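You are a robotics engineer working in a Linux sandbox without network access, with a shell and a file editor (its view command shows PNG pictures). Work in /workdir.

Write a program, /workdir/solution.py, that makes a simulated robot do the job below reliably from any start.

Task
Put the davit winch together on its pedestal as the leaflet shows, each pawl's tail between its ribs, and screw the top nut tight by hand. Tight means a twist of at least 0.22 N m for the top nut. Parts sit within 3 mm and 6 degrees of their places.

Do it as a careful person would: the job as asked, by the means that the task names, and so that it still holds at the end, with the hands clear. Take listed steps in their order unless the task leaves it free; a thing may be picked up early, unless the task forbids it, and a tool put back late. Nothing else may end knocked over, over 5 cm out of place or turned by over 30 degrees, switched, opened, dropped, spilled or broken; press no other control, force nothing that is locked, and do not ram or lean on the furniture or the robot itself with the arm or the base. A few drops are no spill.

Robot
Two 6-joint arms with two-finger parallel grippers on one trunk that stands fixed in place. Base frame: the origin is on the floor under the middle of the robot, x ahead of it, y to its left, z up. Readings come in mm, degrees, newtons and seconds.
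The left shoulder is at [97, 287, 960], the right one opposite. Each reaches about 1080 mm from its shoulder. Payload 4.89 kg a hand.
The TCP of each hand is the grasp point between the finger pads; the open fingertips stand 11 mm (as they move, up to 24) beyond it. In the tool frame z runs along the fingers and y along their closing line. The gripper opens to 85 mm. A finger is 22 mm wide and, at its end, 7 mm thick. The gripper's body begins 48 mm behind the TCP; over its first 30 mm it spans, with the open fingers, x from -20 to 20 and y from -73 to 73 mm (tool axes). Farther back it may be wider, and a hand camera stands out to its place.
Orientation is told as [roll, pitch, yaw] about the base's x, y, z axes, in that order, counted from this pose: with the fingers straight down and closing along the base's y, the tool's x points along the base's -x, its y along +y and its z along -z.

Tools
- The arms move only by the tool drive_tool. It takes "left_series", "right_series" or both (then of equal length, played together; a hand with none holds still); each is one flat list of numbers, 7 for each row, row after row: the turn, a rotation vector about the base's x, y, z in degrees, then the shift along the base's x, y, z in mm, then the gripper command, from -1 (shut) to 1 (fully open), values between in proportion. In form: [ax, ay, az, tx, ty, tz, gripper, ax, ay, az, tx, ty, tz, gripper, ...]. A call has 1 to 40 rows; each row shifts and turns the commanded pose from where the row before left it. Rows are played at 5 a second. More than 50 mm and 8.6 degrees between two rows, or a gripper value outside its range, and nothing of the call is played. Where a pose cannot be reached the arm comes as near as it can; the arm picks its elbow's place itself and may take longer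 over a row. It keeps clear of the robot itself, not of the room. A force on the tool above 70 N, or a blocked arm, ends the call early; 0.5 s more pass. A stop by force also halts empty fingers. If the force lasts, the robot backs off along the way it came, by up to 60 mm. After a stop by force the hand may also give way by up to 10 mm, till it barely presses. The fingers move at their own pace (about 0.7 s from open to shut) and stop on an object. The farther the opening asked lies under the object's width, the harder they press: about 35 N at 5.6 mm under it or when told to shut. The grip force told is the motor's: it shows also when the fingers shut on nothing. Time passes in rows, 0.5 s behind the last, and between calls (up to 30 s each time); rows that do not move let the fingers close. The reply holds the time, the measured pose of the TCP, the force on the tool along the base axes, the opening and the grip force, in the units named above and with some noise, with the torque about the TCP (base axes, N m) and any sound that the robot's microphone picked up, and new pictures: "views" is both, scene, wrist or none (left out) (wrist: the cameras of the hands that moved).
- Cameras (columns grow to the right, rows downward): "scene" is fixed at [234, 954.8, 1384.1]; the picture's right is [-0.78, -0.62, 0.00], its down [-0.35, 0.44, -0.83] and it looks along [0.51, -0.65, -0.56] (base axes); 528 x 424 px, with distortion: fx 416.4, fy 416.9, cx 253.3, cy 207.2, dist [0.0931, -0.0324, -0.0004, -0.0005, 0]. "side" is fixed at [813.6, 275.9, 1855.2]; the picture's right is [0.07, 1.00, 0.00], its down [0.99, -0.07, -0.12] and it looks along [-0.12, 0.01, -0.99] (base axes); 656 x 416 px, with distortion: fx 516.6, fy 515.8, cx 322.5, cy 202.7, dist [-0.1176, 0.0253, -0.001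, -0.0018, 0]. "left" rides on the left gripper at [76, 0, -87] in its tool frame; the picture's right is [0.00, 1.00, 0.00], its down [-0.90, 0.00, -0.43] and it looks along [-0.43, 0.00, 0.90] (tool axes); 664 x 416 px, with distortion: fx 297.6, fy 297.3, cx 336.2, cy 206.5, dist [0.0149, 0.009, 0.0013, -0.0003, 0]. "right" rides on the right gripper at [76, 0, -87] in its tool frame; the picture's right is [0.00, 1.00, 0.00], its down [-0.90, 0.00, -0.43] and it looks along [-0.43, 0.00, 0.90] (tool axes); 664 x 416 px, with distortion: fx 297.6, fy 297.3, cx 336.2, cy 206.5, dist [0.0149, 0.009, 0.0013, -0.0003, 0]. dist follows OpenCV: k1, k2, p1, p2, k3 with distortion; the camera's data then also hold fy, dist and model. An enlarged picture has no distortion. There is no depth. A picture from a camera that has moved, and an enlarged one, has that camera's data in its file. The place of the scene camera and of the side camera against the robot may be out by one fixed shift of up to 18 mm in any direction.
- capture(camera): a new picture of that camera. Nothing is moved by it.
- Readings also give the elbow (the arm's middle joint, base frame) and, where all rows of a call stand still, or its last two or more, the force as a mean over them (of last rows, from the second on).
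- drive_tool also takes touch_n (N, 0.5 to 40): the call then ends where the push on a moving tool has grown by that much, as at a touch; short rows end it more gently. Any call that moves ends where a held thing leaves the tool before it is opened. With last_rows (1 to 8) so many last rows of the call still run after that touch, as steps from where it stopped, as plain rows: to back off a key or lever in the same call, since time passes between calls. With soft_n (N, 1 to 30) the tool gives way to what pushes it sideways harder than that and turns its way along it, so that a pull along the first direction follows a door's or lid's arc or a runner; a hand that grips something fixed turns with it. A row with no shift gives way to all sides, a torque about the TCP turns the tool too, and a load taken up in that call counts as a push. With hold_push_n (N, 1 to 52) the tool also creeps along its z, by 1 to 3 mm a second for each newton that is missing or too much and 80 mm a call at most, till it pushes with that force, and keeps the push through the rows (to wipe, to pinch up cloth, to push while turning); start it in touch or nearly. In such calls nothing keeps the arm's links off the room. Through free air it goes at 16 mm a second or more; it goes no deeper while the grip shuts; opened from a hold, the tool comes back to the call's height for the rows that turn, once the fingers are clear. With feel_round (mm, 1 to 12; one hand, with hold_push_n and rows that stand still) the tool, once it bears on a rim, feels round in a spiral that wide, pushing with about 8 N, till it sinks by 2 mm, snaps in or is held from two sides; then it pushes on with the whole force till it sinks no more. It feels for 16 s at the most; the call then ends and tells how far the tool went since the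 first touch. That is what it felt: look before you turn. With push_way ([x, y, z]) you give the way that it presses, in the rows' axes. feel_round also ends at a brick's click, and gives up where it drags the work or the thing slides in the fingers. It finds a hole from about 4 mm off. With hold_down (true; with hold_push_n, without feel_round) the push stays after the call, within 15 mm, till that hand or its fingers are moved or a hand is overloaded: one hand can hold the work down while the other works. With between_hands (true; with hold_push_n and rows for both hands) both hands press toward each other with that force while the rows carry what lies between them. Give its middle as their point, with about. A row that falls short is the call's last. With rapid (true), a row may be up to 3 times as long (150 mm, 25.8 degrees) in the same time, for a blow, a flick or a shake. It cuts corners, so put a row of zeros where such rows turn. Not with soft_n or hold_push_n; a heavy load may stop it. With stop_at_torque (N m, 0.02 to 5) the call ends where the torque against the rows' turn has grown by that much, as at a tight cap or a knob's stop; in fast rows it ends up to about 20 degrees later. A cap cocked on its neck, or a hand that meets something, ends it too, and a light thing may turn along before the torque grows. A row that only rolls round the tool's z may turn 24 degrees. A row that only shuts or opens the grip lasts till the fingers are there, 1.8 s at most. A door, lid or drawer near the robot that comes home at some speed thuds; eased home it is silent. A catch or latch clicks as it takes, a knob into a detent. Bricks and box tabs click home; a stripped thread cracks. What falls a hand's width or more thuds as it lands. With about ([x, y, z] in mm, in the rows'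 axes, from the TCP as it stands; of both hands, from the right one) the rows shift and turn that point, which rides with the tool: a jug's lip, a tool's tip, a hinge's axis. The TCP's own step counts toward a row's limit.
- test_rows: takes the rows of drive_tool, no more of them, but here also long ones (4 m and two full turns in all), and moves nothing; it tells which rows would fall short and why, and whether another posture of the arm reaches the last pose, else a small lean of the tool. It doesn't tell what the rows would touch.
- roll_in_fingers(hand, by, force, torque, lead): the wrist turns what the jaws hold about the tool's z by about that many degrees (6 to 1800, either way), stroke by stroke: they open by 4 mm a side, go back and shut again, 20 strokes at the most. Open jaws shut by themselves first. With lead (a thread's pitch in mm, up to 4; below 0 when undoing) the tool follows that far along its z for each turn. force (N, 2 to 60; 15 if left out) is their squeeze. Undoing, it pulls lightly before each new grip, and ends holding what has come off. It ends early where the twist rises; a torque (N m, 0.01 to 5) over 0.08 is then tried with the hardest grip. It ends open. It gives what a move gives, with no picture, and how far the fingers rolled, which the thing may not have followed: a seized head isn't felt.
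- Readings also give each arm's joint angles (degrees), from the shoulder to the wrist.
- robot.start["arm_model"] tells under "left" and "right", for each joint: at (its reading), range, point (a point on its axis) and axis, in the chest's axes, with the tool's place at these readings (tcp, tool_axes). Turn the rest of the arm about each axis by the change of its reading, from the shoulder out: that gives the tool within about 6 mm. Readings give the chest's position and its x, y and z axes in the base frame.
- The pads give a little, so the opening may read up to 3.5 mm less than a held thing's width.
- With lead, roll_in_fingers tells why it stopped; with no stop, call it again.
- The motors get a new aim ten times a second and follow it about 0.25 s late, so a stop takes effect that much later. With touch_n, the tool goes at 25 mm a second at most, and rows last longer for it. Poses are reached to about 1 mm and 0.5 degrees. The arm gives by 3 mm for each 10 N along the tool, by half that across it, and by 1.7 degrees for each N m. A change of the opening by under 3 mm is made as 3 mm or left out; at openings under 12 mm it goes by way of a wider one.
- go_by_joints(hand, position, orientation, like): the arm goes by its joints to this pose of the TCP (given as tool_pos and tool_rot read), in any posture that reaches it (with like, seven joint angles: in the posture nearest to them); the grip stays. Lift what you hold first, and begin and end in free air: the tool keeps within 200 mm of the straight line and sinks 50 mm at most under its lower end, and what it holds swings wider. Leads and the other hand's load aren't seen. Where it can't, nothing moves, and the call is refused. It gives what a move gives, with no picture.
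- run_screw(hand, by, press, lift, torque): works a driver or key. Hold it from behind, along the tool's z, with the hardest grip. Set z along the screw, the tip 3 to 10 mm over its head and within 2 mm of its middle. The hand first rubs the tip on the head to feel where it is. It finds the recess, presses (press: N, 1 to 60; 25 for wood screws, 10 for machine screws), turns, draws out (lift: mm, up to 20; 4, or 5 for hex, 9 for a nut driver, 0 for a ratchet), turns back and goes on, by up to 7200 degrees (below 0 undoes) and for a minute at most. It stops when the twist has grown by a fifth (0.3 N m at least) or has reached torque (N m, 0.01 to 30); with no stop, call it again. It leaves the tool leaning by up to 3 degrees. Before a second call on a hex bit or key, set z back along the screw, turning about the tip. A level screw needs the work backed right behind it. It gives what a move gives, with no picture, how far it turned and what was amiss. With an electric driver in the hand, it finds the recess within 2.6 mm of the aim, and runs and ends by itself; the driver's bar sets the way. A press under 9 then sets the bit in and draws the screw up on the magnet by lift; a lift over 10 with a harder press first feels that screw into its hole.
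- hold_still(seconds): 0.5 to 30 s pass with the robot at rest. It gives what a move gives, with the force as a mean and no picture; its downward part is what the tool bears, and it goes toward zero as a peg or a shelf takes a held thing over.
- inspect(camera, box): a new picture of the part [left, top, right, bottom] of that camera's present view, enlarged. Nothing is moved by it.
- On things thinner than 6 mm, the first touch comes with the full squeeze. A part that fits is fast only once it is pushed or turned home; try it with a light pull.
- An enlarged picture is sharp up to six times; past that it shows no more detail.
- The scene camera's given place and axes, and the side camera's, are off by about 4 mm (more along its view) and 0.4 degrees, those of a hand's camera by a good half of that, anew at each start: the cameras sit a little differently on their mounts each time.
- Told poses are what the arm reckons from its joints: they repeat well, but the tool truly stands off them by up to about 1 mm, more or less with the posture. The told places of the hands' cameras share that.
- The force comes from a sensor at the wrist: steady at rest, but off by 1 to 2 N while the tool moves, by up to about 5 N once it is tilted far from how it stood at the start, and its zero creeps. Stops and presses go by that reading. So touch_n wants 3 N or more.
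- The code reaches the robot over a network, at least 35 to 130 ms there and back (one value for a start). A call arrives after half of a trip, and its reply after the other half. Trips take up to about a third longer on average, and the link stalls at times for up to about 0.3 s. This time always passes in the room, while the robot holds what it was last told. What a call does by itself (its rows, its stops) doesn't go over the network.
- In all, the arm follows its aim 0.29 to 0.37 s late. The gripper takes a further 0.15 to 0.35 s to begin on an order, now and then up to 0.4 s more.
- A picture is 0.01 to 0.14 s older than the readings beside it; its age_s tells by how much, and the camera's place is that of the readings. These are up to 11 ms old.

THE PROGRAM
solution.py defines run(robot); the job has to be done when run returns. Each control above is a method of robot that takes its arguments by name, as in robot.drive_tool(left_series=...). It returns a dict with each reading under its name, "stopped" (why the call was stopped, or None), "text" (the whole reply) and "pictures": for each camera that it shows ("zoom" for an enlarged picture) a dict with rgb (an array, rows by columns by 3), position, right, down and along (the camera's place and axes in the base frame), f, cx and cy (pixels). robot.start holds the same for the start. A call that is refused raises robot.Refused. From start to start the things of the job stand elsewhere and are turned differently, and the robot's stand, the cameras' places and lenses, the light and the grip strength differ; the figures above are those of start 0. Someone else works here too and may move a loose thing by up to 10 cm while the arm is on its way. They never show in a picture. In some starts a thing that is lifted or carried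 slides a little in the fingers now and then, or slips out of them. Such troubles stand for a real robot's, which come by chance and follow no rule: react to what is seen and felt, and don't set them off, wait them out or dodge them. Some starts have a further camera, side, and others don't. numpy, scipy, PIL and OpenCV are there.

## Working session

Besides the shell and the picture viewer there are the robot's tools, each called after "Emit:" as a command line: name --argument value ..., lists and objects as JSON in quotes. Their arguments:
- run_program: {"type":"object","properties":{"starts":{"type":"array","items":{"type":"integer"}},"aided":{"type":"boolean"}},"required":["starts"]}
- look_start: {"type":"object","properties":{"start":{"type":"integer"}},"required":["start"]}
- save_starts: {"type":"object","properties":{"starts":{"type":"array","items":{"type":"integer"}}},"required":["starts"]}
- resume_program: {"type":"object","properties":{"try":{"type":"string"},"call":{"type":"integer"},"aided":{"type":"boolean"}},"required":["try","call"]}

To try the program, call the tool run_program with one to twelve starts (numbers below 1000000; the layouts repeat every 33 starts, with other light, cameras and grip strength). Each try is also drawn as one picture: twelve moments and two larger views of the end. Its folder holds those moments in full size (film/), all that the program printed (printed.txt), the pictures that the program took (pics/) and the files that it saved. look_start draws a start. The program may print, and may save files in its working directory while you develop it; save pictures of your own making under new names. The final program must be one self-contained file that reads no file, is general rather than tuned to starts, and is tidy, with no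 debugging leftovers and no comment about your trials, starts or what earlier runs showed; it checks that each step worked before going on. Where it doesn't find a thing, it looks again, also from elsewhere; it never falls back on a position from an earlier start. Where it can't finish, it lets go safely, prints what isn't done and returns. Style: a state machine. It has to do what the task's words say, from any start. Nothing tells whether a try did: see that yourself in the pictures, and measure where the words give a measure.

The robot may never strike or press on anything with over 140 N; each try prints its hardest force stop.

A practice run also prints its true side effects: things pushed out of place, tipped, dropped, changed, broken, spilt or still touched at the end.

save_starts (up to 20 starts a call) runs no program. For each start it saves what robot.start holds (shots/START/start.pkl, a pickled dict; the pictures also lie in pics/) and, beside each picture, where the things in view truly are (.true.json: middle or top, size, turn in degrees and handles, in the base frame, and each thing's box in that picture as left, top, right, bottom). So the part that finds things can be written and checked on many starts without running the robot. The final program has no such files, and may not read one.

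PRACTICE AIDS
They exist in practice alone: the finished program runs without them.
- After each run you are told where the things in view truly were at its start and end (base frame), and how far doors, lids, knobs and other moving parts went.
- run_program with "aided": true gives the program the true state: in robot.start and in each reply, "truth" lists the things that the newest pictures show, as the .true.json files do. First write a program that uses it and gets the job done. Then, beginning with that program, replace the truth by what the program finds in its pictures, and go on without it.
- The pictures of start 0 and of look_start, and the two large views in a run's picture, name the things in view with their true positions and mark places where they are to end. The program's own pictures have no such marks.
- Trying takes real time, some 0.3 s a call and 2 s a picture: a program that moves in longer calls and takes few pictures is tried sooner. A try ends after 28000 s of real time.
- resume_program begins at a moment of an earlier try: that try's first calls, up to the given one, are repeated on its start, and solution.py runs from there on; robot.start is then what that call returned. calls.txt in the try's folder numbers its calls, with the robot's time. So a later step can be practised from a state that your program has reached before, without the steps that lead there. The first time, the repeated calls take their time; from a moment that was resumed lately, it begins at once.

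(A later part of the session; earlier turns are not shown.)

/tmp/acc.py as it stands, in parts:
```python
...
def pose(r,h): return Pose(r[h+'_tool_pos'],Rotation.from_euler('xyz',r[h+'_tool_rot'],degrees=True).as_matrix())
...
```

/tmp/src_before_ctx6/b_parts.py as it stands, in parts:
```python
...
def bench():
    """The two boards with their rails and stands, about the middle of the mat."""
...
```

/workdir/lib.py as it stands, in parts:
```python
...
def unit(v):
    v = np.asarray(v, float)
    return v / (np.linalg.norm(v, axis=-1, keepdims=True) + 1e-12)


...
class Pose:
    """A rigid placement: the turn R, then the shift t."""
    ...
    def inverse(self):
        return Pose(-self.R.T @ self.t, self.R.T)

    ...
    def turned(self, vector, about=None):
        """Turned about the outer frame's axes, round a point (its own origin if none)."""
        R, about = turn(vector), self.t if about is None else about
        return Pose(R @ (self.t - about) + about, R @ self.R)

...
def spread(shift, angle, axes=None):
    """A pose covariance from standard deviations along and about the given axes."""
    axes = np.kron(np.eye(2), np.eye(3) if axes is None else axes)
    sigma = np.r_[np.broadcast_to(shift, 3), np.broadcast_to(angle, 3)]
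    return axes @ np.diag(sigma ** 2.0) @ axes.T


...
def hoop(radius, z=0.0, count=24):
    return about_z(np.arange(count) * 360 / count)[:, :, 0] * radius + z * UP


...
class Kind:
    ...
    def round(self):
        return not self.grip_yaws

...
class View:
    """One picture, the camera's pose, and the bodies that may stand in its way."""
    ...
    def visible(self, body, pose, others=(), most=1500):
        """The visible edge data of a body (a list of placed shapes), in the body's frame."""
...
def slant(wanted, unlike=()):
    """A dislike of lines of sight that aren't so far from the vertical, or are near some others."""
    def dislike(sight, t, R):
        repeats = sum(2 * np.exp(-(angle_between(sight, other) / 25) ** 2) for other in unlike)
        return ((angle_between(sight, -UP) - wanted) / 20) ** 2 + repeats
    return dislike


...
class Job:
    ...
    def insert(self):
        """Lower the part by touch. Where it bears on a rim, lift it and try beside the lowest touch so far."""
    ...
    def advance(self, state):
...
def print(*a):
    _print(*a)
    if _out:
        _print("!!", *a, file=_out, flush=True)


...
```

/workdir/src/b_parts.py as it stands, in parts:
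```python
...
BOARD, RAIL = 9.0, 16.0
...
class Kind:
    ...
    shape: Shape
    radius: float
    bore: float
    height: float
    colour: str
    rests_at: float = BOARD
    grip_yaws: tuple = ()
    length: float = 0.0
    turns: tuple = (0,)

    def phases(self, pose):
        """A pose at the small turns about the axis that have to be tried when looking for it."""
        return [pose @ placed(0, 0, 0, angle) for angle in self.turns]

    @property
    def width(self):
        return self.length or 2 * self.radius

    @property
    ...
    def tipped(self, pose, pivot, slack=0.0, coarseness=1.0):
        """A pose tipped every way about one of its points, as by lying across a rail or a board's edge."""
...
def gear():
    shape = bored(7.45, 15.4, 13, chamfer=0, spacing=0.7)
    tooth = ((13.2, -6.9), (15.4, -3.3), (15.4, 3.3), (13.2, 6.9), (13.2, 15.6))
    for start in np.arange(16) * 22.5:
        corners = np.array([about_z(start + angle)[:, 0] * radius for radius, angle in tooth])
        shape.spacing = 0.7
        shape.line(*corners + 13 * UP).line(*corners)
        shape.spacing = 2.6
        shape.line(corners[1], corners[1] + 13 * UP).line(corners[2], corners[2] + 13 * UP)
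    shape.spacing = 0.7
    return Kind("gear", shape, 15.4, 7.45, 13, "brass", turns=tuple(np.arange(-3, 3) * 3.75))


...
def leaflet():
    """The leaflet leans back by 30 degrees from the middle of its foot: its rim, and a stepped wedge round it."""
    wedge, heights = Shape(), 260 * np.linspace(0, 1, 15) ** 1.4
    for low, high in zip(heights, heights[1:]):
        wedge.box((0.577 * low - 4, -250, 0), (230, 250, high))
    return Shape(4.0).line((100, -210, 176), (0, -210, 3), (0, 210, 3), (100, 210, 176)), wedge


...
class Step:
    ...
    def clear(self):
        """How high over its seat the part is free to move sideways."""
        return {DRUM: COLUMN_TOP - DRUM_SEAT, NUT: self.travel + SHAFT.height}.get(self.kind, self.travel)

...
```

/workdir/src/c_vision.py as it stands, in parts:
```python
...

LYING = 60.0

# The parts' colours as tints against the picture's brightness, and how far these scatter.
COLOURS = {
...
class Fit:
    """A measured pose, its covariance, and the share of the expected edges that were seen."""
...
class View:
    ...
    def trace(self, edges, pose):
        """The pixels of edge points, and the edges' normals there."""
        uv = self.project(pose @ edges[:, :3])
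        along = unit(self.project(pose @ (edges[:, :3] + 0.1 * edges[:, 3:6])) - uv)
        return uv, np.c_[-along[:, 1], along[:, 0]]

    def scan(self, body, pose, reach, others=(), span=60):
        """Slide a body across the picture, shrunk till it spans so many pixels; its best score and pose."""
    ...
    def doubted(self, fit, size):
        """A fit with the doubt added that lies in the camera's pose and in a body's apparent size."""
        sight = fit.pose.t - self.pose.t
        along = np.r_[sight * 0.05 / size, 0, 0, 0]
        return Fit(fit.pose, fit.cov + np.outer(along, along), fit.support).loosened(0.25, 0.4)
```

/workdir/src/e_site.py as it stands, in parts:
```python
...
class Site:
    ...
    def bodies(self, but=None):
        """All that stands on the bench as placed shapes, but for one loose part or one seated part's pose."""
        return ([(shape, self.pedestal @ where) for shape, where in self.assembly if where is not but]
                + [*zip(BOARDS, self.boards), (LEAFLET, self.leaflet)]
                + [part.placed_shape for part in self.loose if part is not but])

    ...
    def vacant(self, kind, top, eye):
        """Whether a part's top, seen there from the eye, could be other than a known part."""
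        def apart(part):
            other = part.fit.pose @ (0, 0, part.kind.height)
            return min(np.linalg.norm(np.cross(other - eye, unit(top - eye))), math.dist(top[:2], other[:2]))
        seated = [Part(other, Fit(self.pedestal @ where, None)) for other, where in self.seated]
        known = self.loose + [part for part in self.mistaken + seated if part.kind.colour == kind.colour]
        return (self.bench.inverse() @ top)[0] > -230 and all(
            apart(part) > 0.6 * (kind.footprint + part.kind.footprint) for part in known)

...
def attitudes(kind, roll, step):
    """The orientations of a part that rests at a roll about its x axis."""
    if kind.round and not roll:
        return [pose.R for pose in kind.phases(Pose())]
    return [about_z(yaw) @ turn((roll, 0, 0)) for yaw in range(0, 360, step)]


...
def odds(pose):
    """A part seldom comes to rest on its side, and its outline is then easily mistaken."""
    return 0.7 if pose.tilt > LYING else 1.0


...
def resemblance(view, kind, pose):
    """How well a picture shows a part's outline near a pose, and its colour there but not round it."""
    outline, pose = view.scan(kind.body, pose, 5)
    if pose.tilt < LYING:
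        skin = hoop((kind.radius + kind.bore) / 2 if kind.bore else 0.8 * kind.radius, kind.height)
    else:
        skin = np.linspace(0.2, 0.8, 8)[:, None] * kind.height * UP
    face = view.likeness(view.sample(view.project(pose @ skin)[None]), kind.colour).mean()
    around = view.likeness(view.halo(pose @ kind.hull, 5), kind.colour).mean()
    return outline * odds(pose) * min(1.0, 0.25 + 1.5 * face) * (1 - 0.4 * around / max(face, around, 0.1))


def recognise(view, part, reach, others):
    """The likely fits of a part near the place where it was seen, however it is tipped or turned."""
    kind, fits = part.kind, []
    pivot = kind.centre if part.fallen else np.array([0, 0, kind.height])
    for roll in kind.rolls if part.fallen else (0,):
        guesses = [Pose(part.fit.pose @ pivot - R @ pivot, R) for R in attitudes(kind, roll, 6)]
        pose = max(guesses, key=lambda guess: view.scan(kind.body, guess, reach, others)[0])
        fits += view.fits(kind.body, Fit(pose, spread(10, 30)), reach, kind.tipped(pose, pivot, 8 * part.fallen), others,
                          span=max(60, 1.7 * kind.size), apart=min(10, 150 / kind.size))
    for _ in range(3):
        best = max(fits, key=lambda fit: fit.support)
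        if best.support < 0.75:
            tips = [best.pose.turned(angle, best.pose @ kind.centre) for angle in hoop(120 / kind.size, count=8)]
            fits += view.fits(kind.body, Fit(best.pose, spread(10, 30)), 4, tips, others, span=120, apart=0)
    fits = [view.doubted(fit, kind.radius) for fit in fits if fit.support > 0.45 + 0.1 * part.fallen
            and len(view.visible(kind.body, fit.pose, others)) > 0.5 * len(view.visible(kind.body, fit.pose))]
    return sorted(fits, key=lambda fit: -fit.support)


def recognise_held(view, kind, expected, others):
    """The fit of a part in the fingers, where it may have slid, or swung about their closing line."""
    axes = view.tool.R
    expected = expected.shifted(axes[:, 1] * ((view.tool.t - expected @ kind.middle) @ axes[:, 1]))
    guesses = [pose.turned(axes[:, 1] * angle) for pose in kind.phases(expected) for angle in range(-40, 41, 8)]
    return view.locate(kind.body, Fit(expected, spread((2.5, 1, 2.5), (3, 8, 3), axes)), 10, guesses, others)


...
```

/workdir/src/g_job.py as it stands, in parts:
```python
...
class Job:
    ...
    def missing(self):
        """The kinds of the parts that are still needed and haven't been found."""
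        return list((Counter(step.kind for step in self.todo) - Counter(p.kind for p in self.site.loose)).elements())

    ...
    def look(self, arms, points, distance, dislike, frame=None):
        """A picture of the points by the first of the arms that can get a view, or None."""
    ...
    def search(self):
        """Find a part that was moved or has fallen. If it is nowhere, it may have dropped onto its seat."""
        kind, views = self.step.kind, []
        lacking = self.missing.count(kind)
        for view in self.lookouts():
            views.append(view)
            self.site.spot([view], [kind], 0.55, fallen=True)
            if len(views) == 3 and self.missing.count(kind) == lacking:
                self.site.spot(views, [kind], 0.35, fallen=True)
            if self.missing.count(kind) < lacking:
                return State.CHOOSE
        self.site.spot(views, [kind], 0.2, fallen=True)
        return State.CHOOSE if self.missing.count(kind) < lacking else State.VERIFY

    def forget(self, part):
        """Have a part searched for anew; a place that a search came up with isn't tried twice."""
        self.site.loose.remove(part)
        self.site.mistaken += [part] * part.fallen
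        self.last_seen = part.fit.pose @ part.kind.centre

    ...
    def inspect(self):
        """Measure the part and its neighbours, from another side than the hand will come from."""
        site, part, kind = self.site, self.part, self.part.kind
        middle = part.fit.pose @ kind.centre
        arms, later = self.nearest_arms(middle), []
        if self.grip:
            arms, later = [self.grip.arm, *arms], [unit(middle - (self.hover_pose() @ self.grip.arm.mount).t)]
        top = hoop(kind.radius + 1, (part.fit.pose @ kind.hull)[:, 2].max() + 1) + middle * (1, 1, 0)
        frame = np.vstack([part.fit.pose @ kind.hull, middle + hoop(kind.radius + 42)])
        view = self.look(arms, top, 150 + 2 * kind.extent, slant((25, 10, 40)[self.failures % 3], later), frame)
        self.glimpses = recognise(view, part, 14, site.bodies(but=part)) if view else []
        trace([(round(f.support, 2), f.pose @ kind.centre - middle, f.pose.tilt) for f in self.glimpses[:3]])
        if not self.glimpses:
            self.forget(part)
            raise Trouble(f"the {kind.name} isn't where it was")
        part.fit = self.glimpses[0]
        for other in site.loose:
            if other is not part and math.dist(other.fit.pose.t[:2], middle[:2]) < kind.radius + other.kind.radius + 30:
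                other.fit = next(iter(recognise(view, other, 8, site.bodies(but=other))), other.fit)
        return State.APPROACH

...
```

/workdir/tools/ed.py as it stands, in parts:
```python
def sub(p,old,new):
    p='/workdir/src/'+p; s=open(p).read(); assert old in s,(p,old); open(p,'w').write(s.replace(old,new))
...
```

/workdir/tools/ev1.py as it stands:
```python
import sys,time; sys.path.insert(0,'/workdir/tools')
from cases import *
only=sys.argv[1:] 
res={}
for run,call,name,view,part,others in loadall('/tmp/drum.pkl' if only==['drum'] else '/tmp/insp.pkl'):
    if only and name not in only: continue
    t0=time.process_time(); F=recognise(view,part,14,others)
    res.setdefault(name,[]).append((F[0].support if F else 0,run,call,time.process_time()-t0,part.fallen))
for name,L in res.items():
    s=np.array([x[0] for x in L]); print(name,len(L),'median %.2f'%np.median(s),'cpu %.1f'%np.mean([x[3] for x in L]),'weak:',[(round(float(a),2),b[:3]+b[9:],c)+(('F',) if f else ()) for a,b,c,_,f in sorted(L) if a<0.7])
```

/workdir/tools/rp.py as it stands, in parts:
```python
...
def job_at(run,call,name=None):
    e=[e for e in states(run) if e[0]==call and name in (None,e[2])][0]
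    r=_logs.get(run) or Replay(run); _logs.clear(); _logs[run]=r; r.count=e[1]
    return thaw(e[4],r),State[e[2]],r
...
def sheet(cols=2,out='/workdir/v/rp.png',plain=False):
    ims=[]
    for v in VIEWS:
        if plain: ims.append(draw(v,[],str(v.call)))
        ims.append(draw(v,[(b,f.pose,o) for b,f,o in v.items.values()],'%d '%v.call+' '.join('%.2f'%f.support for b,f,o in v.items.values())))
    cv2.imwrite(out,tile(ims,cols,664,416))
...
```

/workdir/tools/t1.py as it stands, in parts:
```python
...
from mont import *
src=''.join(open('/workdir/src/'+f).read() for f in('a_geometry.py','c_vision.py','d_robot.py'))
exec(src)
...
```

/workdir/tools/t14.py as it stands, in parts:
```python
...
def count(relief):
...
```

Emit:
run_program --starts '[118,121,122,123,124,125]'

```text
start 118: the program ran to its end; ended at 1809 s after 739 calls; force stops 0; side effects: none; picture: runs/039_start118/film.png
truly, at the start (base frame, mm): winch pedestal middle [783.0, -43.0, 794.0], turned -94.0 degrees; gear bush middle [660.0, -195.0, 742.0], turned -90.0 degrees; winch gear middle [701.0, -159.0, 738.0], turned -4.0 degrees; winch pawl middle [660.0, -307.0, 740.0], turned -90.0 degrees; roller bearing middle [795.0, -200.0, 744.0], turned -90.0 degrees; thrust washer middle [873.0, -200.0, 743.0], turned -90.0 degrees; gear bush middle [660.0, -245.0, 742.0], turned -90.0 degrees; winch gear middle [720.0, -260.0, 740.0], turned -90.0 degrees; winch pawl middle [660.0, -377.0, 740.0], turned -90.0 degrees; roller bearing middle [698.0, -473.0, 735.0], turned 86.0 degrees; thrust washer middle [873.0, -280.0, 743.0], turned -90.0 degrees; bearing spacer middle [725.0, -327.0, 742.0], turned -90.0 degrees; winch drum middle [903.0, 281.0,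 780.0], turned -66.0 degrees; lower jaw middle [855.0, 130.0, 745.0], turned -90.0 degrees; stripper ring middle [651.0, 135.0, 740.0], turned -67.0 degrees; upper jaw middle [717.0, 312.0, 741.0], turned -85.0 degrees
truly, at the end (base frame, mm): winch pedestal middle [783.0, -43.0, 794.0], turned -94.0 degrees; gear bush middle [786.0, -8.0, 755.0], turned 141.0 degrees; winch gear middle [787.0, -8.0, 754.0], turned 162.0 degrees; winch pawl middle [822.0, -45.0, 753.0], turned -93.0 degrees; roller bearing middle [783.0, -42.0, 781.0], turned -79.0 degrees; thrust washer middle [873.0, -200.0, 743.0], turned -90.0 degrees; gear bush middle [781.0, -77.0, 755.0], turned -174.0 degrees; winch gear middle [782.0, -77.0, 754.0], turned -140.0 degrees; winch pawl middle [745.0, -41.0, 753.0], turned 87.0 degrees; roller bearing middle [698.0, -474.0, 735.0], turned 84.0 degrees; thrust washer middle [784.0, -42.0, 769.0], turned -80.0 degrees; bearing spacer middle [783.0, -43.0, 799.0], turned -93.0 degrees; winch drum middle [903.0, 281.0, 780.0], turned -66.0 degrees; lower jaw middle [855.0, 130.0, 745.0], turned -90.0 degrees; stripper ring middle [651.0, 135.0, 740.0], turned -67.0 degrees; upper jaw middle [717.0, 312.0, 741.0], turned -85.0 degrees
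GRASP: the right arm was stopped: stopped in row 4 (right hand): the held thing left the tool; the commanded pose is now the measured one
INSPECT: the bearing isn't where it was
INSPECT: the bearing isn't where it was
VERIFY: the bearing isn't on its seat
VERIFY: the bearing isn't on its seat
VERIFY: the bearing isn't on its seat
INSPECT: the bearing isn't where it was
VERIFY: the bearing isn't on its seat
VERIFY: the bearing isn't on its seat
VERIFY: the bearing isn't on its seat
VERIFY: the bearing isn't on its seat
VERIFY: the bearing isn't on its seat
Not done: seat the bearing, seat the drum, seat the lower jaw, seat the stripper ring, seat the upper jaw, seat the washer, seat the feeder arm, seat the shaft, seat the top nut, tighten the top nut with the feeder arm straight
real time 1988 cpu 172

start 121: the program ran to its end; ended at 1039 s after 486 calls; force stops 0; side effects: none; picture: runs/039_start121/film.png
truly, at the start (base frame, mm): winch pedestal middle [611.0, -481.0, 794.0], turned -133.0 degrees; gear bush middle [414.0, -498.0, 742.0], turned 174.0 degrees; winch gear middle [478.0, -541.0, 740.0], turned -135.0 degrees; winch pawl middle [356.0, -578.0, 740.0], turned -135.0 degrees; roller bearing middle [527.0, -597.0, 744.0], turned -135.0 degrees; thrust washer middle [582.0, -652.0, 743.0], turned -135.0 degrees; gear bush middle [427.0, -469.0, 742.0], turned -43.0 degrees; winch gear middle [432.0, -587.0, 740.0], turned -135.0 degrees; winch pawl middle [306.0, -627.0, 740.0], turned -135.0 degrees; roller bearing middle [474.0, -650.0, 744.0], turned -135.0 degrees; thrust washer middle [526.0, -709.0, 743.0], turned -135.0 degrees; bearing spacer middle [388.0, -638.0, 742.0], turned -135.0 degrees; winch drum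 middle [909.0, -290.0, 780.0], turned -32.0 degrees; lower jaw middle [803.0, -406.0, 745.0], turned -135.0 degrees; stripper ring middle [697.0, -231.0, 743.0], turned -56.0 degrees; upper jaw middle [798.0, -185.0, 744.0], turned -135.0 degrees
truly, at the end (base frame, mm): winch pedestal middle [611.0, -481.0, 794.0], turned -133.0 degrees; gear bush middle [588.0, -506.0, 755.0], turned 56.0 degrees; winch gear middle [588.0, -506.0, 753.0], turned 124.0 degrees; winch pawl middle [640.0, -507.0, 753.0], turned -133.0 degrees; roller bearing middle [611.0, -481.0, 781.0], turned -123.0 degrees; thrust washer middle [611.0, -482.0, 843.0], turned -118.0 degrees; gear bush middle [634.0, -457.0, 755.0], turned -42.0 degrees; winch gear middle [635.0, -457.0, 754.0], turned 1.0 degrees; winch pawl middle [583.0, -456.0, 753.0], turned 48.0 degrees; roller bearing middle [611.0, -481.0, 817.0], turned -121.0 degrees; thrust washer middle [611.0, -481.0, 769.0], turned -87.0 degrees; bearing spacer middle [611.0, -481.0, 799.0], turned -101.0 degrees; winch drum middle [612.0, -481.0, 795.0], turned -46.0 degrees; lower jaw middle [612.0, -481.0, 825.0], turned -143.0 degrees; stripper ring middle [612.0, -481.0, 831.0], turned -81.0 degrees; upper jaw middle [612.0, -481.0, 837.0], turned -170.0 degrees
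ALIGN: the right arm was stopped: stopped in row 8 (right hand): the held thing left the tool; the commanded pose is now the measured one
The top nut bears a twist of 0.57 N m.
The top nut bears a twist of 0.80 N m.
The winch is together and its top nut is tight.
real time 1735 cpu 100

start 122: the program ran to its end; ended at 947 s after 421 calls; force stops 0; side effects: none; picture: runs/039_start122/film.png
truly, at the start (base frame, mm): winch pedestal middle [795.0, 95.0, 794.0], turned -84.0 degrees; gear bush middle [685.0, -26.0, 742.0], turned -176.0 degrees; winch gear middle [770.0, -45.0, 740.0], turned -90.0 degrees; winch pawl middle [710.0, -157.0, 740.0], turned -90.0 degrees; roller bearing middle [845.0, -50.0, 744.0], turned -90.0 degrees; thrust washer middle [923.0, -50.0, 743.0], turned -90.0 degrees; gear bush middle [710.0, -95.0, 742.0], turned -90.0 degrees; winch gear middle [770.0, -110.0, 740.0], turned -90.0 degrees; winch pawl middle [710.0, -227.0, 740.0], turned -90.0 degrees; roller bearing middle [845.0, -125.0, 744.0], turned -90.0 degrees; thrust washer middle [923.0, -130.0, 743.0], turned -90.0 degrees; bearing spacer middle [775.0, -177.0, 742.0], turned -90.0 degrees; winch drum middle [959.0, 433.0, 780.0], turned 33.0 degrees; lower jaw middle [905.0, 280.0, 745.0], turned -90.0 degrees; stripper ring middle [706.0, 297.0, 740.0], turned -69.0 degrees; upper jaw middle [721.0, 434.0, 743.0], turned 4.0 degrees
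truly, at the end (base frame, mm): winch pedestal middle [795.0, 95.0, 794.0], turned -84.0 degrees; gear bush middle [791.0, 129.0, 755.0], turned 28.0 degrees; winch gear middle [791.0, 129.0, 754.0], turned -76.0 degrees; winch pawl middle [833.0, 100.0, 753.0], turned -84.0 degrees; roller bearing middle [795.0, 95.0, 817.0], turned -88.0 degrees; thrust washer middle [796.0, 95.0, 769.0], turned -128.0 degrees; gear bush middle [799.0, 61.0, 755.0], turned -72.0 degrees; winch gear middle [799.0, 61.0, 753.0], turned 105.0 degrees; winch pawl middle [757.0, 90.0, 753.0], turned 97.0 degrees; roller bearing middle [795.0, 95.0, 781.0], turned -80.0 degrees; thrust washer middle [795.0, 95.0, 843.0], turned -70.0 degrees; bearing spacer middle [795.0, 95.0, 799.0], turned -76.0 degrees; winch drum middle [795.0, 95.0, 795.0], turned 6.0 degrees; lower jaw middle [795.0, 95.0, 825.0], turned -109.0 degrees; stripper ring middle [795.0, 95.0, 831.0], turned -80.0 degrees; upper jaw middle [795.0, 95.0, 837.0], turned -21.0 degrees
The top nut bears a twist of 0.59 N m.
The winch is together and its top nut is tight.
real time 1466 cpu 74

start 123: the program ran to its end; ended at 1072 s after 448 calls; force stops 0; side effects: none; picture: runs/039_start123/film.png
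truly, at the start (base frame, mm): winch pedestal middle [808.0, -5.0, 794.0], turned -96.0 degrees; gear bush middle [705.0, -121.0, 742.0], turned 113.0 degrees; winch gear middle [769.0, -145.0, 740.0], turned -89.0 degrees; winch pawl middle [711.0, -258.0, 740.0], turned -89.0 degrees; roller bearing middle [844.0, -148.0, 744.0], turned -89.0 degrees; thrust washer middle [922.0, -146.0, 743.0], turned -89.0 degrees; gear bush middle [710.0, -196.0, 742.0], turned -89.0 degrees; winch gear middle [770.0, -210.0, 740.0], turned -89.0 degrees; winch pawl middle [713.0, -328.0, 740.0], turned -89.0 degrees; roller bearing middle [846.0, -223.0, 744.0], turned -89.0 degrees; thrust washer middle [924.0, -226.0, 743.0], turned -89.0 degrees; bearing spacer middle [777.0, -276.0, 742.0], turned -89.0 degrees; winch drum middle [961.0, 358.0, 778.0], turned -123.0 degrees; lower jaw middle [905.0, 180.0, 745.0], turned -90.0 degrees; stripper ring middle [674.0, 184.0, 735.0], turned 14.0 degrees; upper jaw middle [745.0, 333.0, 744.0], turned -90.0 degrees
truly, at the end (base frame, mm): winch pedestal middle [808.0, -5.0, 794.0], turned -96.0 degrees; gear bush middle [812.0, 28.0, 755.0], turned -28.0 degrees; winch gear middle [812.0, 28.0, 754.0], turned -88.0 degrees; winch pawl middle [770.0, -2.0, 753.0], turned 84.0 degrees; roller bearing middle [808.0, -5.0, 781.0], turned -86.0 degrees; thrust washer middle [808.0, -6.0, 844.0], turned -84.0 degrees; gear bush middle [804.0, -40.0, 755.0], turned 61.0 degrees; winch gear middle [805.0, -40.0, 753.0], turned 93.0 degrees; winch pawl middle [846.0, -9.0, 753.0], turned -96.0 degrees; roller bearing middle [808.0, -5.0, 817.0], turned -82.0 degrees; thrust washer middle [808.0, -5.0, 769.0], turned -76.0 degrees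; bearing spacer middle [808.0, -5.0, 799.0], turned -83.0 degrees; winch drum middle [808.0, -5.0, 795.0], turned -144.0 degrees; lower jaw middle [809.0, -6.0, 825.0], turned -149.0 degrees; stripper ring middle [809.0, -5.0, 831.0], turned 70.0 degrees; upper jaw middle [808.0, -5.0, 837.0], turned -123.0 degrees
GRASP: the right arm was stopped: stopped in row 4 (right hand): the held thing left the tool; the commanded pose is now the measured one
APPROACH: two pictures of the washer disagree
The top nut bears a twist of 0.37 N m.
The winch is together and its top nut is tight.
real time 1591 cpu 84

start 124: the program ran to its end; ended at 942 s after 412 calls; force stops 0; side effects: none; picture: runs/039_start124/film.png
truly, at the start (base frame, mm): winch pedestal middle [819.0, -73.0, 794.0], turned -91.0 degrees; gear bush middle [714.0, -216.0, 742.0], turned 153.0 degrees; winch gear middle [770.0, -245.0, 740.0], turned -90.0 degrees; winch pawl middle [710.0, -357.0, 740.0], turned -90.0 degrees; roller bearing middle [845.0, -250.0, 744.0], turned -90.0 degrees; thrust washer middle [923.0, -250.0, 743.0], turned -90.0 degrees; gear bush middle [690.0, -295.0, 742.0], turned -88.0 degrees; winch gear middle [770.0, -310.0, 740.0], turned -90.0 degrees; winch pawl middle [710.0, -427.0, 740.0], turned -90.0 degrees; roller bearing middle [845.0, -325.0, 744.0], turned -90.0 degrees; thrust washer middle [923.0, -330.0, 743.0], turned -90.0 degrees; bearing spacer middle [775.0, -377.0, 742.0], turned -90.0 degrees; winch drum middle [972.0, 273.0, 777.0], turned -102.0 degrees; lower jaw middle [905.0, 80.0, 745.0], turned -90.0 degrees; stripper ring middle [693.0, 142.0, 740.0], turned 11.0 degrees; upper jaw middle [720.0, 261.0,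 741.0], turned 161.0 degrees
truly, at the end (base frame, mm): winch pedestal middle [819.0, -73.0, 794.0], turned -91.0 degrees; gear bush middle [820.0, -39.0, 755.0], turned 157.0 degrees; winch gear middle [820.0, -38.0, 754.0], turned -74.0 degrees; winch pawl middle [781.0, -73.0, 753.0], turned 90.0 degrees; roller bearing middle [819.0, -73.0, 817.0], turned -80.0 degrees; thrust washer middle [819.0, -73.0, 769.0], turned -82.0 degrees; gear bush middle [819.0, -108.0, 755.0], turned 98.0 degrees; winch gear middle [819.0, -107.0, 754.0], turned 101.0 degrees; winch pawl middle [857.0, -72.0, 753.0], turned -91.0 degrees; roller bearing middle [819.0, -73.0, 781.0], turned -81.0 degrees; thrust washer middle [819.0, -73.0, 843.0], turned -82.0 degrees; bearing spacer middle [820.0, -73.0, 799.0], turned -20.0 degrees; winch drum middle [819.0, -73.0, 795.0], turned -121.0 degrees; lower jaw middle [819.0, -73.0, 825.0], turned -107.0 degrees; stripper ring middle [819.0, -73.0, 831.0], turned -5.0 degrees; upper jaw middle [819.0, -73.0, 837.0], turned 92.0 degrees
INSPECT: the bush isn't where it was
The top nut bears a twist of 0.58 N m.
The winch is together and its top nut is tight.
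real time 1490 cpu 80

start 125: the program ran to its end; ended at 953 s after 427 calls; force stops 0; side effects: none; picture: runs/039_start125/film.png
truly, at the start (base frame, mm): winch pedestal middle [833.0, 161.0, 794.0], turned -88.0 degrees; gear bush middle [710.0, 5.0, 742.0], turned -90.0 degrees; winch gear middle [770.0, 5.0, 740.0], turned -90.0 degrees; winch pawl middle [691.0, -105.0, 740.0], turned 93.0 degrees; roller bearing middle [845.0, 0.0, 744.0], turned -90.0 degrees; thrust washer middle [923.0, 0.0, 743.0], turned -90.0 degrees; gear bush middle [710.0, -45.0, 742.0], turned -90.0 degrees; winch gear middle [671.0, 31.0, 737.0], turned -176.0 degrees; winch pawl middle [710.0, -177.0, 740.0], turned -90.0 degrees; roller bearing middle [845.0, -75.0, 744.0], turned -90.0 degrees; thrust washer middle [923.0, -80.0, 743.0], turned -90.0 degrees; bearing spacer middle [775.0, -127.0, 742.0], turned -90.0 degrees; winch drum middle [892.0, 467.0, 780.0], turned -90.0 degrees; lower jaw middle [905.0, 330.0, 745.0], turned -90.0 degrees; stripper ring middle [689.0, 334.0, 739.0], turned 21.0 degrees; upper jaw middle [764.0, 467.0, 743.0], turned 125.0 degrees
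truly, at the end (base frame, mm): winch pedestal middle [833.0, 161.0, 794.0], turned -88.0 degrees; gear bush middle [832.0, 195.0, 755.0], turned 114.0 degrees; winch gear middle [835.0, 126.0, 754.0], turned 85.0 degrees; winch pawl middle [872.0, 163.0, 753.0], turned -88.0 degrees; roller bearing middle [833.0, 161.0, 781.0], turned -77.0 degrees; thrust washer middle [833.0, 160.0, 844.0], turned -81.0 degrees; gear bush middle [835.0, 126.0, 755.0], turned -67.0 degrees; winch gear middle [832.0, 195.0, 753.0], turned -72.0 degrees; winch pawl middle [795.0, 158.0, 753.0], turned 93.0 degrees; roller bearing middle [834.0, 160.0, 817.0], turned -83.0 degrees; thrust washer middle [833.0, 161.0, 769.0], turned -44.0 degrees; bearing spacer middle [833.0, 161.0, 799.0], turned -49.0 degrees; winch drum middle [833.0, 160.0, 795.0], turned -119.0 degrees; lower jaw middle [834.0, 160.0, 825.0], turned -110.0 degrees; stripper ring middle [834.0, 160.0, 831.0], turned 10.0 degrees; upper jaw middle [834.0, 160.0, 837.0], turned 92.0 degrees
The top nut bears a twist of 0.42 N m.
The winch is together and its top nut is tight.
real time 1468 cpu 80
```

```bash
cd /workdir
cat /tmp/ev3.txt; sed -n 1,22p runs/039_start118/trace.txt | cut -c1-1300 | tail -6; sed -n '/INSERT spacer/,$p' runs/039_start118/trace.txt | cut -c1-200 | head -70
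```

```text
bearing        0.70/0.10L   0.71/0.00    0.65/0.27    0.64/0.27L   0.64/0.09L   0.70/0.08L 
bush           0.93/0.51    0.94/0.45L   0.94/0.88    0.94/0.45L   0.94/0.49    0.93/0.54  
drum           0.68/0.25L   0.43/0.33    0.62/0.33    0.62/0.27    0.71/0.16L   0.67/0.41  
feeder arm     0.47/0.10    0.82/0.00    0.75/0.00    0.75/0.00    0.71/0.11    0.68/0.31  
gear           0.48/0.21L   0.32/0.18L   0.46/0.15L   0.47/0.05L   0.46/0.20L   0.44/0.11L 
lower jaw      0.82/0.09    0.82/0.00    0.84/0.00    0.80/0.00    0.83/0.12    0.89/0.20  
pawl           0.65/0.28    0.59/0.00    0.00/0.23    0.69/0.06    0.61/0.28    0.55/0.32  
shaft          0.80/0.43    0.85/0.00    0.79/0.00    0.00/0.18    0.79/0.12    0.77/0.33  
spacer         0.92/0.53L   0.94/0.32L   0.92/0.46L   0.00/0.31L   0.92/0.54L   0.87/0.53L 
stripper ring  0.79/0.13    0.75/0.04    0.83/0.08    0.74/0.00    0.75/0.12    0.79/0.10  
top nut        0.68/0.14    0.73/0.21    0.64/0.35L   0.63/0.29L   0.68/0.11L   0.68/0.11L 
upper jaw      0.94/0.10    0.96/0.13    0.95/0.09    0.95/0.11    0.96/0.12    0.95/0.13  
washer         0.92/0.09    0.92/0.05    0.92/0.08    0.91/0.00    0.92/0.08    0.91/0.11  
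      ((upper jaw [-54. 358.  16.] 0.94) (spacer [ -46. -283.    9.] 0.92) (washer [ 104. -236.   16.] 0.91) (washer [ 104. -156.   16.] 0.91) (bush [-111. -151.    9.] 0.90) (bush [-110. -204.   10.] 0.90) (lower jaw [ 84. 175.  16.] 0.90) (shaft [ -31. -351.   59.] 0.81) (stripper ring [-120.  180.   16.] 0.76) (bearing [  25. -156.    9.] 0.69) (top nut [-21. 154.   9.] 0.67) (feeder arm [  96. -338.   29.] 0.66) (drum [130. 328.  81.] 0.66) (pawl [-108. -326.    9.] 0.60) (pawl [-110. -256.    9.] 0.59) (bearing [ -73. -426.    9.] 0.47) (gear [ -67. -117.   10.] 0.41) (gear [ -50. -216.    9.] 0.40))
[42] t104 CHOOSE bush
[42] t104 INSPECT bush
      ((0.88 [0.02 0.6  0.5 ] 0.11) (0.88 [0.02 0.6  0.5 ] 0.11) (0.87 [0.01 0.6  0.52] 0.10))
[44] t119 APPROACH bush
      left lean 20.00 cost 0.96 drop 0.00 
[219] t495 INSERT spacer
      short [-0.2  -0.4  74.68] [ 0.1   0.1   0.48 -0.28 -0.24  0.05] (0.70 0.30 0.00) stopped in row 25 (r
[227] t510 RELEASE spacer
[229] t513 VERIFY spacer
      pedestal 0.73 [ 0.35 -0.04  0.61 -0.1   0.02  0.  ] [0.16 0.03 0.17] noise 0.90
      sits 0.91 [-0.15 -0.48 -0.37  0.15 -0.08 -0.05]
[231] t516 CHOOSE bearing
[231] t516 INSPECT bearing
      ((0.80 [ 0.22 -2.98 -7.21] 0.18) (0.80 [ 0.22 -2.98 -7.21] 0.18) (0.80 [ 0.04 -3.14 -6.64] 0.26))
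[233] t520 APPROACH bearing
      right lean 20.00 cost 0.65 drop 0.00 
      ((0.80 0.89 0.96) (0.80 0.89 0.96) (0.80 0.88 1.04) (0.79 0.89 1.02))
      at [ -72.09 -428.65    0.48] tilt 0.16
[236] t525 GRASP bearing
      right lean 20.00 cost 0.62 drop 0.00 
      miss [-0.09  0.05  0.89 -0.39 -0.21  0.19] (0.60 0.00 -0.70) None
      width 39.90 38.20 (0.70 -0.20 -0.60)
!! GRASP: the right arm was stopped: stopped in row 4 (right hand): the held thing left the tool; the commanded pose is now the measured one
[239] t532 RECOVER bearing
[240] t534 SEARCH bearing
      ((0.49 bearing [ -80. -431.    9.] 0) (0.46 bearing [ -81. -432.    9.] 0))
      ((0.58 bearing [ -77. -435.    9.] 0) (0.57 bearing [ -78. -435.    9.] 0) (0.07 bearing [-128. -370.   30.] 96) (0.06 bearing [-127. -343.   36.] 102))
[244] t539 CHOOSE bearing
[244] t539 INSPECT bearing
      ()
!! INSPECT: the bearing isn't where it was
[246] t543 RECOVER bearing
[246] t543 SEARCH bearing
      ()
      ((0.07 bearing [-163. -327.   32.] 96) (0.07 bearing [-129. -371.   32.] 96) (0.06 bearing [-129. -370.   31.] 96) (-0.23 bearing [-118. -586.   29.] 90))
      ((0.53 bearing [ -75. -425.    9.] 0))
      ((0.47 bearing [ -75. -425.    9.] 0) (0.06 bearing [-163. -327.   32.] 96) (0.05 bearing [-129. -370.   31.] 96) (0.05 bearing [-129. -371.   32.] 96))
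      ((0.17 bearing [  56. -341.   29.] 90) (0.08 bearing [  32. -380.   34.] 102))
      ((0.12 bearing [-152. -568.   26.] 78) (0.08 bearing [ -11. -618.   29.] 90) (0.08 bearing [ 106. -618.   33.] 96))
      ((0.26 bearing [  65. -329.   29.] 90) (0.26 bearing [ -68. -427.    9.] 0) (0.24 bearing [  66. -329.   29.] 90))
      ((0.24 bearing [-112. -568.   26.] 78) (0.23 bearing [-116. -568.   26.] 78) (0.08 bearing [ -43. -619.   29.] 90) (0.06 bearing [-108. -608.   30.] 96))
      ((0.09 bearing [-57. -55.  29.] 90) (0.07 bearing [ 10. -35.   9.] 0) (0.06 bearing [  40. -139.    9.] 0) (0.06 bearing [ 153. -209.   30.] 90))
      ()
      ((0.10 bearing [24. 37. 10.] 12))
      ((0.22 bearing [197. -33.  31.] 96) (0.11 bearing [  6. -38.   9.] 0) (0.08 bearing [-32.  17.   9.] 0) (0.08 bearing [21. 43. 29.] 90))
      ()
      ((0.04 bearing [ 16. 121.  29.] 90) (-0.52 bearing [102.  49.  25.] 78))
      ()
      ()
      ((0.14 bearing [-84. 620.  27.] 84) (0.11 bearing [-46. 620.  29.] 90))
      ((0.18 bearing [-96. 569.  26.] 78) (0.18 bearing [-96. 569.  26.] 78) (0.14 bearing [ 50. 620.  29.] 90) (0.10 bearing [ -7. 617.  29.] 90))
      ((0.52 bearing [ -68. -427.    9.] 0) (0.47 bearing [ -75. -425.    9.] 0) (0.22 bearing [  65. -329.   29.] 90) (0.22 bearing [197. -33.  31.] 96))
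[281] t608 CHOOSE bearing
[281] t608 INSPECT bearing
      ()
!! INSPECT: the bearing isn't where it was
[284] t620 RECOVER bearing
[284] t620 SEARCH bearing
      ((0.28 bearing [-135. -173.   21.] 63) (0.27 bearing [-135. -166.   21.] 63) (0.25 bearing [-148. -219.   38.] 114) (0.04 bearing [  91. -308.   29.] 90))
      ((0.07 bearing [ 100. -248.   27.] 90))
      ()
      ((0.28 bearing [-135. -173.   21.] 63) (0.27 bearing [-135. -166.   21.] 63) (0.25 bearing [-148. -219.   38.] 114) (0.07 bearing [ 100. -248.   27.] 90))
      ((0.08 bearing [  49. -363.   29.] 90))
      ((0.52 bearing [ 212. -169.    9.] 0) (0.06 bearing [195. -93.  31.] 96) (0.05 bearing [  92. -281.    9.] 0))
      ((0.09 bearing [  34. -361.   25.] 78) (0.06 bearing [  74. -288.   29.] 90))
      ((0.08 bearing [ 11. -35.   9.] 0))
      ((0.23 bearing [ -48. -395.   37.] 111) (0.22 bearing [ -48. -395.   37.] 111) (0.22 bearing [-113. -569.   26.] 78) (0.21 bearing [ -78. -411.   23.] 69))
      ((0.09 bearing [ -24. -618.   33.] 102))
      ((0.37 bearing [121. 147.  29.] 90) (0.10 bearing [69.  1. 29.] 90) (0.09 bearing [13. 43.  9.] 0) (0.09 bearing [ 15. -42.  29.] 90))
      ((0.09 bearing [16. 42.  9.] 0) (0.06 bearing [-23.   7.  34.] 102))
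      ((0.05 bearing [ 22. 121.  29.] 90) (-0.55 bearing [103.  48.  37.] 111))
      ((0.08 bearing [14. 40.  9.] 0) (0.05 bearing [ 69. 236.  29.] 90))
      ()
      ()
      ((0.16 bearing [-91. 569.  26.] 78) (0.12 bearing [ 51. 620.  29.] 90) (0.09 bearing [ 12. 618.  29.] 90) (0.09 bearing [-38. 618.  29.] 90))
```

```bash
cd /workdir && cat > tools/t20.py <<'E'
import sys,time; sys.path.insert(0,'/workdir/tools')
from rp import *
import lib
run,call=sys.argv[1],int(sys.argv[2])
_f=View.fits
def f(s,body,prior,*a,**k):
    F=_f(s,body,prior,*a,**k); print('  fits',[(round(float(x.support),2),x.pose.t.round(1).tolist(),round(x.pose.tilt)) for x in F[:3]]); return F
View.fits=f
job,st,r=job_at(run,call,'INSPECT'); print(job.part.fit.pose.t,job.part.fallen)
_rec=lib.recognise
def rec(view,part,reach,others):
    global V,O
    V,O=view,others
    print('vis',len(view.visible(part.kind.body,part.fit.pose,others)),len(view.visible(part.kind.body,part.fit.pose)))
    return _rec(view,part,reach,others)
lib.recognise=rec
job.advance(st)
sheet(2,plain=True)
E
OMP_NUM_THREADS=1 python3 tools/t20.py 039_start118 244 | cut -c1-250; OMP_NUM_THREADS=1 python3 -c "print()"
```

```text
[ 694.13 -479.86  734.92] True
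vis 260 260
  fits [(0.43, [692.2, -478.0, 738.8], 13), (0.41, [691.7, -479.3, 739.4], 15), (0.34, [697.6, -473.3, 735.2], 41)]
  fits [(0.44, [689.2, -480.6, 747.5], 115), (0.36, [685.3, -480.8, 748.6], 129), (0.34, [686.4, -480.1, 739.0], 134)]
  fits [(0.43, [689.3, -480.7, 747.5], 115), (0.42, [689.2, -480.7, 747.6], 115), (0.39, [687.1, -479.0, 748.0], 121)]
  fits [(0.43, [689.3, -480.7, 747.5], 115), (0.42, [689.2, -480.7, 747.6], 115), (0.39, [687.1, -479.0, 748.0], 121)]
  fits [(0.43, [689.3, -480.7, 747.5], 115), (0.42, [689.2, -480.7, 747.6], 115), (0.39, [687.1, -479.0, 748.0], 121)]
      ()
INSPECT: the bearing isn't where it was
```

View /workdir/v/rp.png

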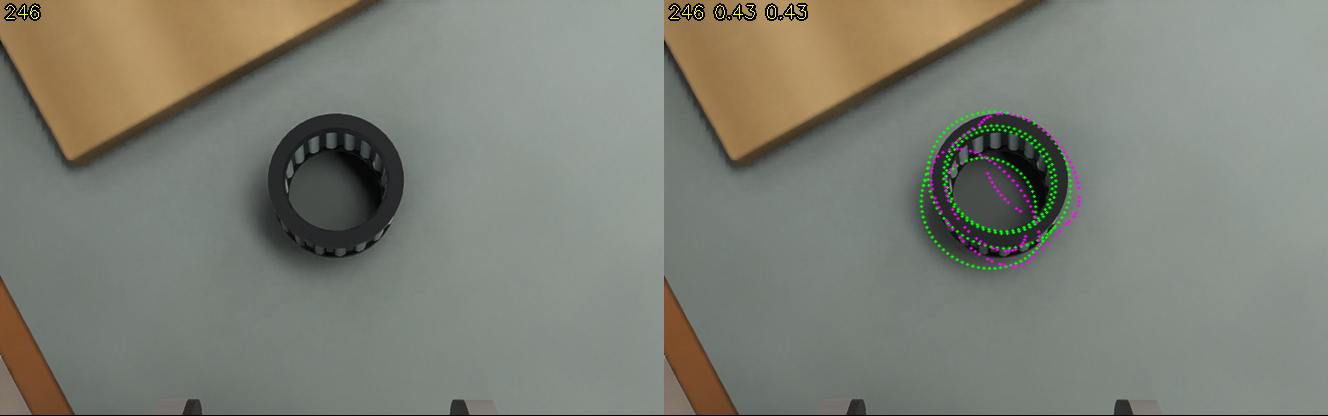

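```bash
cd /workdir && cat tools/ed.py && cat > /tmp/e1.py <<'E'
import sys; sys.path.insert(0,'/workdir/tools')
from ed import *
s=open('/workdir/src/e_site.py').read()
a=s.index('def recognise(view, part, reach, others):'); b=s.index('def recognise_held(')
new='''def tipped_fits(view, part, pose, pivot, reach, others):
    """Fits of a part within reach of a pose, however it is tipped from there."""
    kind = part.kind
    fits = view.fits(kind.body, Fit(pose, spread(10, 30)), reach, kind.tipped(pose, pivot, 8 * part.fallen), others,
                     span=max(60, 1.7 * kind.size), apart=min(10, 150 / kind.size))
    for _ in range(3):
        best = max(fits, key=lambda fit: fit.support)
        if 0.3 < best.support < CERTAIN:
            tips = [best.pose.turned(angle, best.pose @ kind.centre) for angle in hoop(120 / kind.size, count=8)]
            fits += view.fits(kind.body, Fit(best.pose, spread(10, 30)), 4, tips, others, span=120, apart=0)
    return fits


def recognise(view, part, reach, others, depths=(0, BOARD, -BOARD)):
    """The likely fits of a part near the place where it was seen, be it turned, tipped, or on another level."""
    kind, fits = part.kind, []
    pivot = kind.centre if part.fallen else np.array([0, 0, kind.height])
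    for depth in depths:
        point = part.fit.pose @ pivot + depth * unit(part.fit.pose @ pivot - view.pose.t)
        for roll in kind.rolls if part.fallen else (0,):
            guesses = [Pose(point - R @ pivot, R) for R in attitudes(kind, roll, 6)]
            pose = max(guesses, key=lambda guess: view.scan(kind.body, guess, reach, others)[0])
            fits += tipped_fits(view, part, pose, pivot, reach, others)
        if max(fit.support for fit in fits) > CERTAIN:
            break
    fits = [view.doubted(fit, kind.radius) for fit in fits if fit.support > 0.45 + 0.1 * part.fallen
            and len(view.visible(kind.body, fit.pose, others)) > 0.5 * len(view.visible(kind.body, fit.pose))]
    return sorted(fits, key=lambda fit: -fit.support)[:8]


'''
open('/workdir/src/e_site.py','w').write(s[:a]+new+s[b:])
sub('c_vision.py','LYING = 60.0\n','LYING = 60.0\nCERTAIN = 0.75\n')
sub('e_site.py','''        return (self.bench.inverse() @ top)[0] > -230 and all(
''','''        behind, aside, _ = self.leaflet.inverse() @ top
        return (self.bench.inverse() @ top)[0] > -230 and (behind < 15 or abs(aside) > 215) and all(
''')
sub('e_site.py','return outline * odds(pose) *','return outline / kind.sharpness * odds(pose) *')
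sub('b_parts.py','    turns: tuple = (0,)\n','    turns: tuple = (0,)\n    sharpness: float = 1.0\n')
sub('b_parts.py','turns=tuple(np.arange(-3, 3) * 3.75))','turns=tuple(np.arange(-3, 3) * 3.75), sharpness=0.7)')
sub('g_job.py','''        view = self.look(arms, top, 150 + 2 * kind.extent, slant((25, 10, 40)[self.failures % 3], later), frame)
        self.glimpses = recognise(view, part, 14, site.bodies(but=part)) if view else []
        trace([(round(f.support, 2), f.pose @ kind.centre - middle, f.pose.tilt) for f in self.glimpses[:3]])
        if not self.glimpses:
            self.forget(part)
''','''        for angle in np.roll((25, 40, 10), self.failures)[:2]:
            view = self.look(arms, top, 150 + 2 * kind.extent, slant(angle, later), frame)
            self.glimpses = recognise(view, part, 14, site.bodies(but=part)) if view else []
            trace([(round(f.support, 2), f.pose @ kind.centre - middle, f.pose.tilt) for f in self.glimpses[:3]])
            if self.glimpses:
                break
        else:
            self.forget(part)
''')
sub('g_job.py',"recognise(view, other, 8, site.bodies(but=other))","recognise(view, other, 8, site.bodies(but=other), [0])")
sub('g_job.py','''        lacking = self.missing.count(kind)
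''','''        lacking = self.missing.count(kind)
        if self.failures % 5 == 0:
            self.site.mistaken.clear()
''')
sub('g_job.py','"""Have a part searched for anew; a place that a search came up with isn\'t tried twice."""','"""Have a part searched for anew; a place that a search came up with is left out for some tries."""')
E
python3 /tmp/e1.py && ./build.sh && OMP_NUM_THREADS=1 python3 tools/t20.py 039_start118 244 | cut -c1-250; cat tools/cases.py | head -40
```

```text
def sub(p,old,new):
    p='/workdir/src/'+p; s=open(p).read(); assert old in s,(p,old); open(p,'w').write(s.replace(old,new))
def between(p,a,b,new):
    p='/workdir/src/'+p; s=open(p).read(); i=s.index(a); j=s.index(b,i) if b else len(s); open(p,'w').write(s[:i]+new+s[j:])
[ 694.13 -479.86  734.92] True
vis 260 260
  fits [(0.43, [692.2, -478.0, 738.8], 13), (0.41, [691.7, -479.3, 739.4], 15), (0.34, [697.6, -473.3, 735.2], 41)]
  fits [(0.47, [691.2, -478.1, 741.8], 17), (0.46, [691.2, -477.6, 741.4], 18), (0.46, [691.4, -480.0, 741.9], 16)]
  fits [(0.48, [690.9, -477.4, 743.6], 19), (0.46, [691.0, -477.8, 743.7], 18), (0.45, [691.2, -477.6, 743.2], 18)]
  fits [(0.47, [690.2, -478.3, 746.0], 20), (0.47, [690.3, -478.8, 745.8], 19), (0.47, [690.7, -477.5, 744.2], 19)]
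  fits [(0.44, [689.2, -480.6, 747.5], 115), (0.36, [685.3, -480.8, 748.6], 129), (0.34, [686.4, -480.1, 739.0], 134)]
  fits [(0.43, [689.3, -480.7, 747.5], 115), (0.42, [689.2, -480.7, 747.6], 115), (0.39, [687.1, -479.0, 748.0], 121)]
  fits [(0.43, [689.3, -480.7, 747.5], 115), (0.42, [689.2, -480.7, 747.6], 115), (0.39, [687.1, -479.0, 748.0], 121)]
  fits [(0.43, [689.3, -480.7, 747.5], 115), (0.42, [689.2, -480.7, 747.6], 115), (0.39, [687.1, -479.0, 748.0], 121)]
  fits [(0.78, [698.1, -475.2, 727.6], 0), (0.76, [698.1, -475.4, 728.4], 0), (0.76, [698.1, -475.4, 728.4], 0)]
  fits [(0.4, [686.8, -481.0, 742.1], 130), (0.38, [691.5, -476.9, 737.6], 121), (0.36, [686.3, -478.2, 731.7], 133)]
  fits [(0.42, [686.8, -479.7, 741.9], 136), (0.4, [686.6, -481.3, 743.9], 130), (0.4, [686.8, -481.3, 742.2], 132)]
  fits [(0.42, [686.7, -479.5, 742.5], 137), (0.42, [686.9, -479.6, 741.8], 137), (0.41, [687.1, -478.9, 744.0], 140)]
  fits [(0.43, [687.0, -479.4, 740.6], 137), (0.41, [686.8, -479.6, 742.2], 137), (0.41, [687.0, -479.3, 740.6], 137)]
      ((0.78 [ 3.99  4.62 -7.3 ] 0.25) (0.76 [ 3.89  4.43 -6.52] 0.37) (0.76 [ 3.89  4.43 -6.52] 0.37))
# builds /tmp/insp.pkl: (run, call, kind name, view, part, others) of every INSPECT in some runs
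import sys,os; sys.path.insert(0,'/workdir/tools')
from rp import *
import lib
class Got(BaseException): pass
def grab(view,part,reach,others): raise Got(view,part,others)
def dump(o,f):
    p=lib._P(f); p.robot=object(); 
    pid=p.persistent_id
    class Q(pickle.Pickler):
        def persistent_id(s,x):
            if isinstance(x,Kind): return next(k for k,v in lib._CONST.items() if v is x)
    Q(f).dump(o)
def loadall(path):
    class U(pickle.Unpickler):
        def persistent_load(s,k): return lib._CONST[k]
    f=open(path,'rb')
    while True:
        try: c=U(f).load()
        except EOFError: return
        v=c[3]; v.image=v.image.astype(np.float32); v.smooth=cv2.GaussianBlur(v.image,(0,0),0.9); v._grains={}
        yield c
if __name__=='__main__':
    lib.recognise=grab; f=open('/tmp/insp.pkl','wb'); n=0
    for run in sys.argv[1:]:
        run=os.path.basename(run)
        for e in states(run):
            if e[2]!='INSPECT': continue
            try:
                job,st,r=job_at(run,e[0],'INSPECT'); job.inspect()
            except Got as g:
                view,part,others=g.args; view.image=view.image.astype(np.uint8); view.smooth=None; view.items={}
                dump((run,e[0],part.kind.name,view,part,others),f); n+=1
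            except (Diverged,Trouble) as x: pass
            VIEWS.clear()
    print(n)
```

```bash
cd /workdir && (OMP_NUM_THREADS=1 nice timeout 1700 python3 tools/ev1.py > /tmp/ev1.txt 2>&1 &) ; sleep 2
```

```text
(no output)
```

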